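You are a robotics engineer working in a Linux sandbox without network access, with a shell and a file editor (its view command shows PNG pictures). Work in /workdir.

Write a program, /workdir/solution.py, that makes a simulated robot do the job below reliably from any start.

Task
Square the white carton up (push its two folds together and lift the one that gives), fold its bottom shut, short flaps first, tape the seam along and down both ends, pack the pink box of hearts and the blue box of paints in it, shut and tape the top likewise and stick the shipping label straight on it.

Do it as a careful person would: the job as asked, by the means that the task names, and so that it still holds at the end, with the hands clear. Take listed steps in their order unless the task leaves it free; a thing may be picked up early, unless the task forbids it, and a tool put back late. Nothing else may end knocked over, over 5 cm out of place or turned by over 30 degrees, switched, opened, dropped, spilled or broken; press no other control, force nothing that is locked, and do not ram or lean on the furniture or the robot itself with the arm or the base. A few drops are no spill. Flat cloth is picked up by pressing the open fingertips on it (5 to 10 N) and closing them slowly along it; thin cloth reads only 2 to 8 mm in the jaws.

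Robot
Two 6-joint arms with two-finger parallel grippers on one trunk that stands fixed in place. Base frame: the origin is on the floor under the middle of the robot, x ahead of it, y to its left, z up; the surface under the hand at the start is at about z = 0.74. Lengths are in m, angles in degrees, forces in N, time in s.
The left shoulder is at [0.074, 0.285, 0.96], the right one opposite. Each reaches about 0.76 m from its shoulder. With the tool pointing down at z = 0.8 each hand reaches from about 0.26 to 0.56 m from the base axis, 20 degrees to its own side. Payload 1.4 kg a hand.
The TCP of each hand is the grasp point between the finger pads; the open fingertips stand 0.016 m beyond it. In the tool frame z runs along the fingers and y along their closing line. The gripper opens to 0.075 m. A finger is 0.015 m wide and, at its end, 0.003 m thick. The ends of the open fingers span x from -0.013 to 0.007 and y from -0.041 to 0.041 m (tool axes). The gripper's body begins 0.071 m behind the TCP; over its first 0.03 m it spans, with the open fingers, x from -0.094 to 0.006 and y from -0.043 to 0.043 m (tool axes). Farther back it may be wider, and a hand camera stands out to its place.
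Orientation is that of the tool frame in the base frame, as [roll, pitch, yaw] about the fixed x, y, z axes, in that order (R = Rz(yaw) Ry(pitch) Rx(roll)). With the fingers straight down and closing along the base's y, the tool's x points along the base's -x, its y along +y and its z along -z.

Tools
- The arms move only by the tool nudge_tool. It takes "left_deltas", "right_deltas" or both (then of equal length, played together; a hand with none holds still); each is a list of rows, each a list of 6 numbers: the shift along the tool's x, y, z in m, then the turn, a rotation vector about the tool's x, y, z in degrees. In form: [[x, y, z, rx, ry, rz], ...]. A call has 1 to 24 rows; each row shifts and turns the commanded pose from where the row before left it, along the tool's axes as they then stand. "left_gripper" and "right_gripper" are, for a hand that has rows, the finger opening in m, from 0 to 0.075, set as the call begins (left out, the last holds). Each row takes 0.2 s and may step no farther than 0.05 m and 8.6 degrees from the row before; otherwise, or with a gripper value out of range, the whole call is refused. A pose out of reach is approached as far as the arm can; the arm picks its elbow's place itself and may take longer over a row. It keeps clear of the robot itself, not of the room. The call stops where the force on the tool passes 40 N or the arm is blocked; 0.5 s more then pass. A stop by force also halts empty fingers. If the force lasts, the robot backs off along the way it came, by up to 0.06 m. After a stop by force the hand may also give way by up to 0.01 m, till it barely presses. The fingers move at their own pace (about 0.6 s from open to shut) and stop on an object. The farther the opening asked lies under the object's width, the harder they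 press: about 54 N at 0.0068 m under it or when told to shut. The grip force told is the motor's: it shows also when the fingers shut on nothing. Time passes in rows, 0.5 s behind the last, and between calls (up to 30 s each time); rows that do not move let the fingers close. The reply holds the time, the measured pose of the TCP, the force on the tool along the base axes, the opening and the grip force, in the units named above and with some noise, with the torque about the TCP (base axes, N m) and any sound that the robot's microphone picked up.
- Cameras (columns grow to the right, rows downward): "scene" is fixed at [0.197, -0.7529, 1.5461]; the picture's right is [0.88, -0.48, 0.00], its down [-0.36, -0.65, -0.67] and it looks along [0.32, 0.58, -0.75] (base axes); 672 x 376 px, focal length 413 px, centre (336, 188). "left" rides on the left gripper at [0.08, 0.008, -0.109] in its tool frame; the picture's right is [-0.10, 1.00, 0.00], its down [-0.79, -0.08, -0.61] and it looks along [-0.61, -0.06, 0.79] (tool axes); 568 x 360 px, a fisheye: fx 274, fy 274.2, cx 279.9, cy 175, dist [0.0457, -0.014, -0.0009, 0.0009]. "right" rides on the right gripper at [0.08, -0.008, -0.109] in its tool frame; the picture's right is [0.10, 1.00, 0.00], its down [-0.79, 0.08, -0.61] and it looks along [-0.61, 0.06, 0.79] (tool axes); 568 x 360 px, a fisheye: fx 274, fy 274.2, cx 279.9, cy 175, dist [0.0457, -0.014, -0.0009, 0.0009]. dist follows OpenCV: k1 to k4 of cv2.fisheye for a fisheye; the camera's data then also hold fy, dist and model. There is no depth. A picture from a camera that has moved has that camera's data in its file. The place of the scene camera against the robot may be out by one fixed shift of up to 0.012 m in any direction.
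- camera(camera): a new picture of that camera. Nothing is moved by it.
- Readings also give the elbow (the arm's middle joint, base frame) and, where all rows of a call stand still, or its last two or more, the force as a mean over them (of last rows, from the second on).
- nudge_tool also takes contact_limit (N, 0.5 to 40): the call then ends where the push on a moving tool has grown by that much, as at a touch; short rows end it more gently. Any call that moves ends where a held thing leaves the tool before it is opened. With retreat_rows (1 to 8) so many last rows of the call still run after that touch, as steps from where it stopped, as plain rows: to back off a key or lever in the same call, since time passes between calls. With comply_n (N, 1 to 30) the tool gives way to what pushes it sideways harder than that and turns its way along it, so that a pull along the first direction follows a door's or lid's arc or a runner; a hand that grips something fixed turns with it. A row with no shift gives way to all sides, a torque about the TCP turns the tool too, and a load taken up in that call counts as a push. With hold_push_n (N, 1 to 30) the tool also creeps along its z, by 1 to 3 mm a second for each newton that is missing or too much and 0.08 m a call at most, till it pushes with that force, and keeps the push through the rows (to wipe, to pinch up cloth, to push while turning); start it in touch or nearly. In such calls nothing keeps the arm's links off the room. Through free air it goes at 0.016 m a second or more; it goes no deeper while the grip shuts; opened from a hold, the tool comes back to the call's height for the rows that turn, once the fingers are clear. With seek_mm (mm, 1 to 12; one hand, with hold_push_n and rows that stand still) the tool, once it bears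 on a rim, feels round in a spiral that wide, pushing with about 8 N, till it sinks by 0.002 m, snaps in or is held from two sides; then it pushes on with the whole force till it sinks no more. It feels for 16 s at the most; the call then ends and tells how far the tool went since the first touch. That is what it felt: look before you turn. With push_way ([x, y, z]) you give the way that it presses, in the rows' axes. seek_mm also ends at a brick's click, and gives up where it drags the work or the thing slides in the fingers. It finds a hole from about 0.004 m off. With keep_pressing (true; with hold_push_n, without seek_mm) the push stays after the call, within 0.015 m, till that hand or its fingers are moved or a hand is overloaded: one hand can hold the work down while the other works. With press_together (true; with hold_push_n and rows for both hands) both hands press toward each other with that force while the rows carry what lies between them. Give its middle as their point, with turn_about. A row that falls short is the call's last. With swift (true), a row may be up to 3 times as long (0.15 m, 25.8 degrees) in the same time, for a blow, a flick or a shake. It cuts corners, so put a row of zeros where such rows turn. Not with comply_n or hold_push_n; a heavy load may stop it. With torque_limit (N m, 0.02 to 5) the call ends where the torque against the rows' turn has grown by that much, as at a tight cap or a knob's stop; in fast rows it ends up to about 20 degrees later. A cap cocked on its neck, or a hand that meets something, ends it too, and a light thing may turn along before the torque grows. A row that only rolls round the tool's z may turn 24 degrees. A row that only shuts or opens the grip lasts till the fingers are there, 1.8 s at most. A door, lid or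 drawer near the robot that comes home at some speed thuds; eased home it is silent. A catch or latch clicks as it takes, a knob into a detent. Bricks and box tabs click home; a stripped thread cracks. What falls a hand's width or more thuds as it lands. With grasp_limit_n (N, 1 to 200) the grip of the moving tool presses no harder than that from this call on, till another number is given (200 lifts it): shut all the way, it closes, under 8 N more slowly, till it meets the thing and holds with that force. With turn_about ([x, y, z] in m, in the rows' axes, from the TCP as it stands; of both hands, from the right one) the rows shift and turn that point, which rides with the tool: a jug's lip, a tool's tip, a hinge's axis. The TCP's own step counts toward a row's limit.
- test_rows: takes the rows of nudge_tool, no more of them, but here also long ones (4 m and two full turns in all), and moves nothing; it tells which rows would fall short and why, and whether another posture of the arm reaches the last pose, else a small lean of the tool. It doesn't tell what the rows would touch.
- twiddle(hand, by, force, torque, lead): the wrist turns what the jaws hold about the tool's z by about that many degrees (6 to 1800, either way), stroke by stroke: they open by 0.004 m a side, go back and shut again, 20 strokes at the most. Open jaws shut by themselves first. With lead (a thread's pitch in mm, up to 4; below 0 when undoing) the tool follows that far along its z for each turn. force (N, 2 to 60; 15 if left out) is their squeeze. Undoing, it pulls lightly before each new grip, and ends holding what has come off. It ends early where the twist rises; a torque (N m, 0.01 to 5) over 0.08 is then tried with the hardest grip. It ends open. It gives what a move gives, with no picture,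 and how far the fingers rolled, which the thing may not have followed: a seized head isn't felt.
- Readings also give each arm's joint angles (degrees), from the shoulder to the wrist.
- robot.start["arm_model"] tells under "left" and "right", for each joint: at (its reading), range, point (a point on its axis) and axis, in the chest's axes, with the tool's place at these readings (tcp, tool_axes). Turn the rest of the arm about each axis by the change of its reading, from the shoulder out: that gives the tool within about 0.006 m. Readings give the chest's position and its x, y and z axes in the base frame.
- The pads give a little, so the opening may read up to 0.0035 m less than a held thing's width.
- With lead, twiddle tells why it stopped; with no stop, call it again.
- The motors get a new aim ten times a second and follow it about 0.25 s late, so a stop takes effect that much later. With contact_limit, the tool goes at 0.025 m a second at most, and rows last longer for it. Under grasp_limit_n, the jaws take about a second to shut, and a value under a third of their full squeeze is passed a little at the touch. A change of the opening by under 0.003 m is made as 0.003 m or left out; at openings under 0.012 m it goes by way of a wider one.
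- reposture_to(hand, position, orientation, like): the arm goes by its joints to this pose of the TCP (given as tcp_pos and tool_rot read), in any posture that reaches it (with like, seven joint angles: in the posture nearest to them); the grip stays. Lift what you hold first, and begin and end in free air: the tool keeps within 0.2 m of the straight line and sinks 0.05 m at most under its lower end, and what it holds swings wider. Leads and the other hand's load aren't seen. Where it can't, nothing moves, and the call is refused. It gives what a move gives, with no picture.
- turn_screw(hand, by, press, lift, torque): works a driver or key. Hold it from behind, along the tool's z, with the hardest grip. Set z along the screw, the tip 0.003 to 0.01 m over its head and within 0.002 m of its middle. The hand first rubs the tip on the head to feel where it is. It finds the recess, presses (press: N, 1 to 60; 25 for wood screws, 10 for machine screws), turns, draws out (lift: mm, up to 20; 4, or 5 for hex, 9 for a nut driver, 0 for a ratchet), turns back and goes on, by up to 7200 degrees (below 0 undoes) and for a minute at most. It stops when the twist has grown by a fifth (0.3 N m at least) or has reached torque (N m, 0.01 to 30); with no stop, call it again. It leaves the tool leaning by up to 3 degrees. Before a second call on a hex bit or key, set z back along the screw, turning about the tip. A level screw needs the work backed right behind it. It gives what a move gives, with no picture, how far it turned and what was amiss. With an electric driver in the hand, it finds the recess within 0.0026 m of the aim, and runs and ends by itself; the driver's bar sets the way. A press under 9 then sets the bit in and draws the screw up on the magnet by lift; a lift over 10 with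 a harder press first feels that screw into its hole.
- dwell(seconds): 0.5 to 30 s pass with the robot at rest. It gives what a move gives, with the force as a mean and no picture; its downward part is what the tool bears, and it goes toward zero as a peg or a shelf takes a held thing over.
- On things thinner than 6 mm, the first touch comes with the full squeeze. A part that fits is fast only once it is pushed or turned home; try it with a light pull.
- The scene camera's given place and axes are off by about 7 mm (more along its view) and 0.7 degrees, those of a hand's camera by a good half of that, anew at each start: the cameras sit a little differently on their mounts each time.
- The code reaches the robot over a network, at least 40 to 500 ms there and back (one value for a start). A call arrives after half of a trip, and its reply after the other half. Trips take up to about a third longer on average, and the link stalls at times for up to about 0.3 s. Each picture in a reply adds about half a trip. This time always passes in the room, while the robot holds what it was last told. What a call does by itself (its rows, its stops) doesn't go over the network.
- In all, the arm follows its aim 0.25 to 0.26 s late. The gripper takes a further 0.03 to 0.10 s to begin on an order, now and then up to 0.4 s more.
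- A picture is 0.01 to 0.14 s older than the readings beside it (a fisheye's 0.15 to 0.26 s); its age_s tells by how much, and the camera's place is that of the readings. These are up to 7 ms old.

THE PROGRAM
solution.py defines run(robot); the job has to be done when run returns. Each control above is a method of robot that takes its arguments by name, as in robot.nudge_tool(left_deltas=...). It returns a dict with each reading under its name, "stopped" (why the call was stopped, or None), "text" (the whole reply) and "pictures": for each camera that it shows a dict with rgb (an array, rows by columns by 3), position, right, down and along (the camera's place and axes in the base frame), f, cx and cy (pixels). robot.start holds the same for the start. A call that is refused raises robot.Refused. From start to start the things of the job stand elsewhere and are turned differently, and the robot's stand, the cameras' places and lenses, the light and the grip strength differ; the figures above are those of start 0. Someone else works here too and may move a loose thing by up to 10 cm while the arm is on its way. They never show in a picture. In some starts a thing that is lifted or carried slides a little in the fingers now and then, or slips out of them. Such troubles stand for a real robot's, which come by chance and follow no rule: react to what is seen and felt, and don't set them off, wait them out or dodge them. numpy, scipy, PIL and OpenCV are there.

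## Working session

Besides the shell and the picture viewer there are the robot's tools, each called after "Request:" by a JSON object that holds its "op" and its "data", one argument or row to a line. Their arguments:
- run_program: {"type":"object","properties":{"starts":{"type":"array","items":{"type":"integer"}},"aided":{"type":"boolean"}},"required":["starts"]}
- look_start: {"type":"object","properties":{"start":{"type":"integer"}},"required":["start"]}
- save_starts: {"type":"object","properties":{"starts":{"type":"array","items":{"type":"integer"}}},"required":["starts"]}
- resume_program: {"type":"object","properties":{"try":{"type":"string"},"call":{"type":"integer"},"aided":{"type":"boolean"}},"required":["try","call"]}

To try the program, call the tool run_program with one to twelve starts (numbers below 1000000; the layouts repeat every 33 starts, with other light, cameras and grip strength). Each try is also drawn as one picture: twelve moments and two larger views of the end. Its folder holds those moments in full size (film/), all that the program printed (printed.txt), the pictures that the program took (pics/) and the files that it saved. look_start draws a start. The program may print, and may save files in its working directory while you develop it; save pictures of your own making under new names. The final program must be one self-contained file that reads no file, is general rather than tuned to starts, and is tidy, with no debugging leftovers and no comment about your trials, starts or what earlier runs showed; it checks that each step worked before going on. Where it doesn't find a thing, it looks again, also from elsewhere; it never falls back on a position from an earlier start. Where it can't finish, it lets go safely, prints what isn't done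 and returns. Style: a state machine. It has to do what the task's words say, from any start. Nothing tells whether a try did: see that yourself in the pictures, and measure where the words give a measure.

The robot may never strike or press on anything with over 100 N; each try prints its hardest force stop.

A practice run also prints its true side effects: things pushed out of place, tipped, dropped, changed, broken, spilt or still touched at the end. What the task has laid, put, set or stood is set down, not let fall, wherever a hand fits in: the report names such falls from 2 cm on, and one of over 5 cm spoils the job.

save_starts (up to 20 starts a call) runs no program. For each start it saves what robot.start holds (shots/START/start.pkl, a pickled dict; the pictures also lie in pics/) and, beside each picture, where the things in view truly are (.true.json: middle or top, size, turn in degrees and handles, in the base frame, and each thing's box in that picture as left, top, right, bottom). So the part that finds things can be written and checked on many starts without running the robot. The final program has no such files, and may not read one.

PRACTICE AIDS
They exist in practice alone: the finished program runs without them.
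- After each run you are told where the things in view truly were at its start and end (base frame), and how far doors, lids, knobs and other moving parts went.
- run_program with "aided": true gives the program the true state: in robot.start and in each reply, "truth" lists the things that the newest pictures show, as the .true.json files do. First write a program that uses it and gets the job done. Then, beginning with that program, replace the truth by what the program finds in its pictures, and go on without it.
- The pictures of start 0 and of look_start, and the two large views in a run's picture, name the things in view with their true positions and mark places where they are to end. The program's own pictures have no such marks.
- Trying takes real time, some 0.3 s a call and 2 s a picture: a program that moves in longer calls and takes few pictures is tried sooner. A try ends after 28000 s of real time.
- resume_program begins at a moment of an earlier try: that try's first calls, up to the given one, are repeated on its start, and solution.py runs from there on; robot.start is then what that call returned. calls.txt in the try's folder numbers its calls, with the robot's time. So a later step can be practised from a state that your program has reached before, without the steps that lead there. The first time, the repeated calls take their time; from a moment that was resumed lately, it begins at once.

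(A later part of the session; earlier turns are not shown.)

View /workdir/v/m.png

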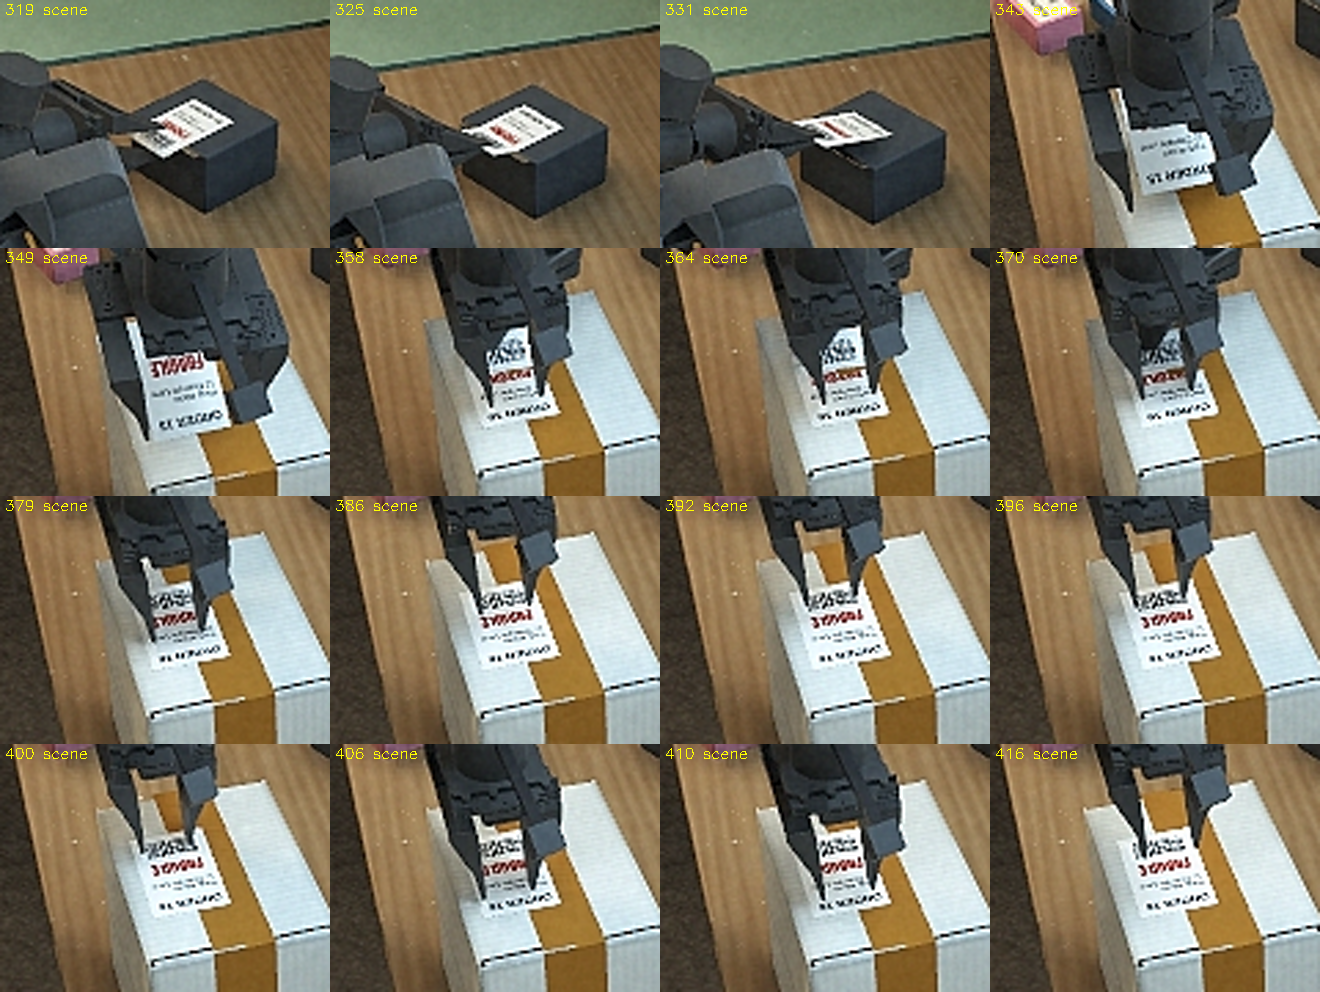

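```bash
cd /workdir && cat src/d_fitting.py; sed -n 1,62p src/c_vision.py
```

```text
# ---------------------------------------------------------------- fitting shapes to pictures

# For each colour, mixes of red, green and blue of which one is higher on the thing than round it.
CONTRAST = {'white': [(-0.6, 0, 1.2)], 'red': [(0.6, -1.2, 0.6)], 'blue': [(-0.6, 0, 0.6)],
            'card': [(-0.6, 0, 1.2), (0.2, 0.3, 0), (-0.15, -0.2, 0)]}


def likeness(view, colour):
    """How much each pixel looks like a colour, from 0 to 1."""
    red, green, blue = np.moveaxis(cv2.GaussianBlur(view.rgb.astype(np.float32), (0, 0), 0.7) + 6, -1, 0)
    warm, cool = np.log(red / green), np.log(blue / green)

    def over(value, limit, width):
        return np.clip((value - limit) / width + 0.5, 0, 1)

    grey = over(0.15, np.maximum(np.abs(warm), np.abs(cool)), 0.08) * over(0.2, warm - cool, 0.1)
    rosy = over(warm + cool, 0.22, 0.15) * over(warm, 0.1, 0.1) * over(red, 60, 20)
    sky = over(cool - warm, 0.5, 0.2) * over(blue, 60, 20)
    return {'white': grey * over(green, 95, 30), 'red': rosy, 'blue': sky,
            'dark': over(100, np.maximum(red, green), 30) * over(0.3, np.abs(warm - cool), 0.2),
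            'wood': over(warm - cool, 0.24, 0.1) * over(-0.1, cool, 0.08) * over(warm, 0.03, 0.06)}[colour]


def fused(views, image, points):
    """The mean of an image of each view at points, over the views that show them, and the weight of that mean."""
    total, weight = np.zeros((2, *points.shape[:-1]), np.float32)
    for view in views:
        pixels = view.project(points)
        shown = view.sample(view.free, pixels) * np.float32(unit(view.position - points)[..., 2] ** 2)
        total += shown * view.sample(image(view), pixels)
        weight += shown
    return total / np.maximum(weight, 1e-3), weight


def search(views, layers, reach, allowed, bearings=range(0, 180, 5)):
    """The place (x, y, bearing) on the table where all layers of a pattern show best.

    A layer is a colour, a height, and a function that tells where (along, across) the colour is to be (above 0)
    and not to be (below 0).
    """
    step = 0.003
    grid, rim = table_grid(0, step), int(reach / step)
    rows, columns = np.nonzero(allowed(grid))
    grid = grid[max(rows.min() - rim, 0):rows.max() + rim, max(columns.min() - rim, 0):columns.max() + rim]
    barred = ~allowed(grid)
    seen = [fused(views, lambda view: likeness(view, colour), grid + z * Z) for colour, z, _ in layers]
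    offsets = step * np.arange(-rim, rim + 1)
    patch, best = np.stack(np.meshgrid(offsets, offsets), -1), (-np.inf, None)
    for bearing in bearings:
        along, across = np.moveaxis(patch @ turn(Z, bearing)[:2, :2], -1, 0)
        score = 1
        for (share, weight), (_, _, pattern) in zip(seen, layers):
            sign = np.sign(np.float32(pattern(along, across)))
            kernel = sign / np.float32(np.where(sign > 0, (sign > 0).sum(), max((sign < 0).sum(), 1)))
            image = 0.3 + (share - 0.3) * np.minimum(weight * 5, 1)
            score = score * np.maximum(cv2.filter2D(image, -1, kernel), 0)
        score[barred] = -1
        if score.max() > best[0]:
            best = score.max(), vec(*grid.reshape(-1, 3)[score.argmax(), :2], bearing)
    return best[1]


def within(along, across, length, width):
    return (np.abs(along) < length / 2) & (np.abs(across) < width / 2)


def rectangle(length, width, rim=0.016):
    return lambda along, across: (2.0 * within(along, across, length, width)
                                  - within(along, across, length + 2 * rim, width + 2 * rim))


def quad(middle, half_side, rise):
    return [middle - half_side, middle + half_side, middle + half_side + rise, middle - half_side + rise]


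def box_faces(low, high):
    corners = np.array(list(product(*zip(low, high))), float)
    return corners[[[0, 1, 3, 2], [4, 5, 7, 6], [0, 1, 5, 4], [2, 3, 7, 6], [0, 2, 6, 4], [1, 3, 7, 5]]]


def disc_faces(middle, radius):
    rim = middle + radius * np.array([heading(angle) for angle in range(0, 390, 15)])
    return np.array([[middle, *rim[k:k + 3]] for k in range(0, 24, 2)])


def posed(faces, place):
    return faces @ turn(Z, place[2]).T + at_height(place, 0)


def meets(faces, origin, rays):
    """How far along each ray the first of some four-cornered faces is met."""
    sides = np.roll(faces, -1, 1) - faces
    normals = unit(np.cross(faces[:, 2] - faces[:, 0], faces[:, 3] - faces[:, 1]))
    inward = np.cross(normals[:, None], sides)
    with np.errstate(divide='ignore', invalid='ignore'):
        depth = ((faces[:, 0] - origin) * normals).sum(1) / (rays @ normals.T)
        depths_inside = ((origin - faces) * inward).sum(-1) + depth[..., None] * np.einsum('nc,fkc->nfk', rays, inward)
    return np.where((depths_inside >= -1e-9).all(-1) & (depth > 0), depth, np.inf).min(1)


def edge_points(faces, counts):
    edge = np.repeat(np.arange(len(counts)), counts)
    share = (np.arange(len(edge)) - np.repeat(np.cumsum(counts) - counts, counts) + 0.5) / counts[edge]
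    starts, ends = faces.reshape(-1, 3)[edge], np.roll(faces, -1, 1).reshape(-1, 3)[edge]
    return starts + (ends - starts) * share[:, None], unit(ends - starts)


def outline_evidence(shape, state, spread, views, colour, reach):
    """Across each point of a shape's outline: how strong an edge shows, and how the state moves the point."""
    faces = shape(state)
    counts = np.ceil(norm(np.roll(faces, -1, 1) - faces).ravel() / 0.008).astype(int)
    points, tangents = edge_points(faces, counts)
    moved = np.array([(edge_points(shape(state + 0.01 * change), counts)[0] - points) * 100
                      for change in np.diag(spread)])
    offsets = np.linspace(-reach, reach, 49)
    strengths, slopes = [], []
    for view in views:
        rays = points - view.position
        inward = unit(np.cross(rays, tangents))
        ahead, behind = (np.isfinite(meets(faces, view.position, unit(rays + side * inward)))
                         for side in (0.0015, -0.0015))
        inward[behind] *= -1
        use = (ahead != behind) & view.shows(points) & view.shows(points - 0.004 * inward)
        if not use.any():
            continue
        span = np.maximum(reach / 20, 1.2 * norm(rays[use]) / view.focal[0])[:, None]
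        image = cv2.GaussianBlur(np.float32(view.rgb), (0, 0), 0.7)
        inner, outer = (view.project(points[use, None] + inward[use, None] * (offsets + side * span)[..., None])
                        for side in (1, -1))
        change = view.sample(image, inner) - view.sample(image, outer)
        rise = np.maximum((change @ np.float32(CONTRAST[colour]).T).max(-1) - 3, 0)
        rise *= view.sample(view.free, inner) * view.sample(view.free, outer)
        strengths.append(rise / (rise + 20))
        slopes.append((moved[:, use] * inward[use]).sum(-1).T)
    if not strengths:
        return np.zeros((0, len(offsets)), np.float32), np.zeros((0, len(state)))
    return np.float32(np.vstack(strengths)), np.vstack(slopes)


@dataclass
class Fit:
    """A shape's state, the share of its outline that shows there, and the doubt that is left in each number."""
    state: np.ndarray
    support: float
    doubt: np.ndarray


def fit(shape, guess, spread, views, colour):
    """Moves a shape, a function from a state to faces, until its outline lies on the pictures' edges."""
    random = np.random.default_rng(0)
    state, spread = vec(*guess), vec(*spread)
    for reach in (0.036, 0.018, 0.008, 0.005):
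        strength, slopes = outline_evidence(shape, state, spread, views, colour, reach)
        if len(strength) < 12:
            return Fit(state, 0.0, spread)
        smooth = cv2.GaussianBlur(strength, (0, 1), 2.0 if reach > 0.01 else 3.0)
        rows, steps = np.arange(len(smooth)), slopes * 24 / reach
        covariance = np.linalg.inv(steps.T @ steps / len(steps) / 8 ** 2 + np.eye(len(state)))
        change = np.zeros(len(state))
        for _ in range(9):
            tries = random.multivariate_normal(change, covariance, 300, method='eigh')
            tries[0] = change
            places = np.clip(24 + tries @ steps.T, 0, 47.99)
            cells, part = places.astype(int), places % 1
            score = (smooth[rows, cells] * (1 - part) + smooth[rows, cells + 1] * part).sum(1)
            score -= 0.5 * norm(tries + (state - guess) / spread) ** 2
            elite = tries[np.argsort(-score)[:25]]
            change, covariance = elite[:5].mean(0), 0.25 * covariance + 0.75 * np.atleast_2d(np.cov(elite.T))
        state = state + change * spread
    found = cv2.dilate(strength, np.ones((1, 15)))[rows, np.clip(24 + steps @ change, 0, 48).astype(int)] > 0.35
    information = slopes[found].T @ slopes[found] / 0.004 ** 2 + np.eye(len(state))
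    return Fit(state, found.mean(), spread * np.sqrt(np.diag(np.linalg.inv(information))))


# ---------------------------------------------------------------- pictures and calibration

def camera_axes(picture):
    return frame(vec(*picture['along']), vec(*picture['right']))


class View:
    """A picture, its camera, and the spheres of the arms that may hide things in it."""

    def __init__(self, camera, picture, arms):
        self.camera, self.rgb, self.arms = camera, np.ascontiguousarray(picture['rgb']), arms
        self.position, self.axes = vec(*picture['position']), camera_axes(picture)
        self.focal = vec(picture['f'], picture.get('fy', picture['f']))
        self.centre = vec(picture['cx'], picture['cy'])
        self.lens = np.r_[picture['dist'][::-1], 1] if picture.get('model') == 'fisheye' else None
        self.size = vec(*self.rgb.shape[1::-1])
        self.read = self.q = None
        self.free = self.free_pixels()

    def project(self, points):
        local = (points - self.position) @ self.axes
        if self.lens is None:
            return self.centre + self.focal * local[..., :2] / np.maximum(local[..., 2:], 1e-3)
        radius = np.maximum(norm(local[..., :2]), 1e-9)
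        angle = np.minimum(np.arctan2(radius, local[..., 2]), 1.5)
        return self.centre + self.focal * local[..., :2] * (angle * np.polyval(self.lens, angle ** 2) / radius)[..., None]

    def local_rays(self, pixels):
        flat = (pixels - self.centre) / self.focal
        if self.lens is None:
            return unit(np.concatenate([flat, np.ones_like(flat[..., :1])], -1))
        radius = angle = norm(flat)[..., None]
        for _ in range(6):
            angle = radius / np.polyval(self.lens, angle ** 2)
        return np.concatenate([unit(flat) * np.sin(angle), np.cos(angle)], -1)

    def on_plane(self, pixels, z):
        rays = self.local_rays(pixels) @ self.axes.T
        return self.position + rays * (z - self.position[2]) / np.minimum(rays[..., 2:], -1e-3)

    def free_pixels(self):
        """A mask of the pixels that show neither the arms nor the rim of the lens."""
        width, height = self.size.astype(int)
        pixels = np.stack(np.meshgrid(np.arange(1.5, width, 4), np.arange(1.5, height, 4)), -1)
        rays = self.local_rays(pixels)
        middles = (self.arms[:, :3] - self.position) @ self.axes
        apart = norm(middles) > 0.045
        middles, radii = middles[apart], self.arms[apart, 3] + 0.002 + 0.006 * (norm(middles[apart]) > 0.25)
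        along = rays @ middles.T
        hidden = ((along > 0) & (norm(middles) ** 2 - along ** 2 < radii ** 2)).any(-1)
        if self.lens is not None:
            hidden |= rays[..., 2] < cos(60)
        return cv2.resize((~hidden).astype(np.uint8), (width, height), interpolation=cv2.INTER_NEAREST)

    def sample(self, image, pixels):
        """Values of an image of this view at pixels of any shape; 0 outside of it."""
        flat = pixels.reshape(-1, 2).astype(np.float32)
        padded = np.pad(flat, ((0, -len(flat) % 256), (0, 0))).reshape(-1, 256, 2)
        values = cv2.remap(image, padded, None, cv2.INTER_LINEAR).reshape(-1, *image.shape[2:])
        return values[:len(flat)].reshape(*pixels.shape[:-1], *image.shape[2:])
```

```bash
cd /workdir && ls && wc -l src/*.py && cat build.sh && cat rs && cat lg && cat lt && cat ed.py
```

```text
__pycache__
a1.txt
a2.txt
body.py
build.sh
cam.py
ctl.py
dev.py
dry.py
dryrun.py
e1.py
ed.py
exp.py
fitbox.py
found.pkl
fr.pkl
freeba.py
geo.py
kin.py
lay.py
lg
lib.py
lp
lt
mkposes.py
mkposes2.py
mont.py
offl.py
ov.py
pics
plan.py
poses.pkl
pr
prog.py
reach.py
rs
runs
shots
show.py
solution.py
src
start0
steps.py
t1.py
t10.py
t11.py
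t12.py
t13.py
t14.py
t15.py
t16.py
t17.py
t18.py
t19.py
t2.py
t20.py
t3.py
t4.py
t5.py
t6.py
t7.py
t8.py
t9.py
v
x1.py
x2.py
   232 src/a_geometry.py
   420 src/b_arms.py
   196 src/c_vision.py
   174 src/d_fitting.py
   127 src/e_things.py
    81 src/f_carton.py
   142 src/g_scene.py
   194 src/h_carrying.py
   218 src/i_opening.py
   237 src/j_closing.py
    91 src/k_label.py
   179 src/z_job.py
  2291 total
#!/bin/bash
cd /workdir && cat src/[a-z]_*.py > prog.py && python3 -c "import prog"
#!/bin/bash
# ./rs run call [extra go() arguments]
cat > solution.py <<F
import sys; sys.path.insert(0,'/workdir')
from ${M:-dev} import *
def run(robot): go(robot,${1:+resume=('$1',$2),}$3)
F
#!/bin/bash
# log of the last run (or run $3), from call $1 to call $2
d=${3:-$(ls runs | tail -1)}; awk -v a=${1:-0} -v b=${2:-99999} '/^Traceback/{exit} {if($1 ~ /^#/) n=substr($1,2)+0; if($1=="==") n=substr($2,2)+0; if(n>=a && n<=b && $2!="pic") print}' runs/$d/log.txt | sed 's/^\(#[0-9]*\) [0-9]*s [a-z_<>]*\//\1 /; s/, /,/g' | cut -c1-${W:-175}
#!/bin/bash
# log without the bottom flaps
W=230 ./lg "$@" | sed 's/ BW=9[0-9]//; s/ [BFLR]b=\(90\|89\)//g; s/ t90//; s/ [BFLR]t=90//g; s/roll:[0-9]* //; s/go:[0-9]* //' | grep -v "^ *fit \(red\|blue\)"
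def sub(f,a,b,n=1):
    f='/workdir/src/'+[x for x in __import__('os').listdir('/workdir/src') if x.startswith(f)][0];s=open(f).read();assert s.count(a)>=1,(f,a);open(f,'w').write(s.replace(a,b) if n==0 else s.replace(a,b,n))
def put(f,name,text):
    "replaces the function or method of that name"
    import re
    f='/workdir/src/'+[x for x in __import__('os').listdir('/workdir/src') if x.startswith(f)][0];L=open(f).read().split('\n')
    i=[k for k,l in enumerate(L) if re.match(r'\s*(def|class) '+name+r'[(:]',l)];assert len(i)==1,(name,i);i=i[0];ind=len(L[i])-len(L[i].lstrip());j=i+1
    while j<len(L) and (not L[j].strip() or len(L[j])-len(L[j].lstrip())>ind): j+=1
    while not L[j-1].strip(): j-=1
    new=text.strip('\n').split('\n') if text else []
    if not new:
        while j<len(L) and not L[j].strip(): j+=1
    open(f,'w').write('\n'.join(L[:i]+new+L[j:]))
```

```bash
cd /workdir && cat src/z_job.py
```

```text
# ---------------------------------------------------------------- the job

AFTER_SETBACK = {'tape': 'check_tape'}


class Job:
    """The state machine. Each state is a method that does a step, checks it and names the next state."""

    def __init__(self, robot):
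        self.rig = Rig(robot)
        self.left, self.right = self.rig.left, self.rig.right
        self.scene = Scene(self.rig)
        self.boxes, self.gun = Boxes(self.scene, 'left'), Gun(self.scene, 'right')
        self.handling, self.folding = Handling(self.scene), Folding(self.scene)
        self.gun_home = self.taping = self.failed = None

    def survey(self):
        self.scene.survey()
        self.gun_home = self.scene.places['gun']
        return 'clear_work_place'

    def work_place(self):
        return Block(vec(self.handling.sheet_goal()[0], -0.05, TABLE), vec(0.3, 0.63, 1))

    def clear_work_place(self):
        keep_out = self.work_place()
        in_the_way = [name for name in BOXES
                      if keep_out.distance(posed(outline(BOXES[name][0]), self.scene.places[name])).min() < -0.012]
        if not in_the_way:
            return 'place_sheet'
        self.rig.travel(right=rest('right'))
        self.boxes.shift(max(in_the_way, key=lambda name: self.scene.places[name][1]), keep_out)
        return 'clear_work_place'

    def place_sheet(self):
        goal = self.handling.sheet_goal()
        off = self.scene.places['sheet'] - goal
        if -0.03 < off[0] < 0.01 and abs(off[1]) < 0.025 and abs(wrap(off[2])) < 6:
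            return 'open_sheet'
        self.handling.slide_sheet(goal)
        return 'place_sheet'

    def open_sheet(self):
        self.look_at_tube(self.handling.lift_fold(22))
        return 'square_up'

    def look_at_tube(self, expected):
        return self.scene.measure(expected, (0.008, 0.012, 3, 10, 0.1, 0.1, 0.1, 0.1), [self.right])

    def square_up(self):
        if 76 < self.scene.carton.state[3] < 104:
            return 'stand_up'
        self.look_at_tube(self.handling.over_bend(self.scene.carton))
        return 'square_up'

    def look_at_carton(self, expected, flap_doubt=4, views=None):
        return self.scene.measure(expected, (0.012, 0.012, 5, 8, *[flap_doubt] * 4), [self.left, self.right], views)

    def stand_up(self):
        self.scene.note_carton(self.handling.stand_up(self.scene.carton))
        return 'place_carton'

    def look_from_above(self):
        self.folding.hover(self.scene.carton)
        return self.look_at_carton(self.scene.carton)

    def place_carton(self):
        carton = self.look_from_above()
        goal = self.handling.closing_place(carton.stance)
        off = carton.state[:3] - goal
        if abs(off[0]) < 0.015 and abs(off[1]) < 0.012 and abs(off[2]) < 3.5:
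            return 'fold_short_flaps'
        self.scene.note_carton(self.handling.shift(carton, goal))
        return 'place_carton'

    def fold_short_flaps(self):
        carton = self.scene.carton
        self.folding.short_flaps(carton)
        carton = self.look_at_carton(replace(carton, state=np.r_[carton.state[:4], 60, 60, carton.flaps[2:]]), 10)
        if carton.flaps[:2].min() < 40:
            raise Setback('a short flap has not stayed folded')
        return 'fold_long_flaps'

    def fold_long_flaps(self):
        carton = self.scene.carton
        self.folding.long_flaps(carton)
        carton = self.look_at_carton(replace(carton, state=np.r_[carton.state[:4], 88, 88, 48, 48]), 6)
        if carton.flaps[2:].min() < 35:
            raise Setback('a long flap has not stayed folded')
        self.rig.travel(left=rest('left'))
        return 'take_gun'

    def take_gun(self):
        if not self.gun.lies_handy():
            self.gun.turn_round()
            return 'take_gun'
        self.taping = Taping.planned(self.scene)
        self.gun.take(self.taping.slant)
        return 'tape'

    def tape(self):
        self.taping.lay()
        self.gun.put_down()
        return 'check_tape'

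    def check_tape(self):
        views, carton = self.scene.views_of_ends(), self.scene.carton
        carton = self.look_at_carton(replace(carton, state=np.r_[carton.state[:4], np.full(4, 90)]), 2, views)
        lengths = tape_lengths(carton, views)
        print(f'{carton.stance}: tape on the right wall, the seam and the left wall:', lengths.round(3))
        if (lengths < LEAST_TAPE).any():
            return 'take_gun'
        return 'centre_carton' if carton.stance == 'bottom up' else 'label'

    def centre_carton(self):
        carton, goal = self.scene.carton, self.handling.turning_place()
        if abs(carton.state[1] - goal[1]) < 0.02 and abs(carton.state[2] - goal[2]) < 6:
            return 'turn_over'
        self.look_at_carton(self.handling.shift(carton, goal))
        return 'centre_carton'

    def turn_over(self):
        self.scene.note_carton(self.handling.turn_over(self.scene.carton))
        self.look_from_above()
        return 'pack'

    def pack(self):
        if len(self.scene.packed) == len(PACKING_ORDER):
            return 'place_carton'
        name = PACKING_ORDER[len(self.scene.packed)]
        self.rig.travel(right=rest('right'))
        self.boxes.pack(name)
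        self.scene.packed.append(name)
        return 'pack'

    def label(self):
        labelling = Labelling(self.scene)
        labelling.peel()
        labelling.lay()
        labelling.smooth()
        return 'put_gun_back'

    def put_gun_back(self):
        self.gun.put_back(self.gun_home)
        return 'finish'

    def finish(self):
        self.rig.travel(rest('left'), rest('right'))

    def enter(self, state):
        return getattr(self, state)()

    def recover(self):
        """Takes the hands clear, looks where the loose things are now, and goes back to the step that failed."""
        for arm in self.rig.arms.values():
            self.rig.back_off(arm)
        for carrier in (self.boxes, self.gun):
            carrier.put_down()
        for name in self.scene.lost():
            self.scene.find(name, [self.left if name in BOXES else self.right])
        return AFTER_SETBACK.get(self.failed, self.failed)

    def work(self, state='survey'):
        visits = Counter()
        while state and visits[state] < 6:
            visits[state] += 1
            try:
                state = self.enter(state)
            except Setback as setback:
                print(f'{state}: {setback}')
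                if isinstance(setback, Slipped):
                    self.scene.places[setback.name] = setback.point * LEVEL
                self.failed, state = self.failed if state == 'recover' else state, 'recover'


def run(robot):
    Job(robot).work()
```

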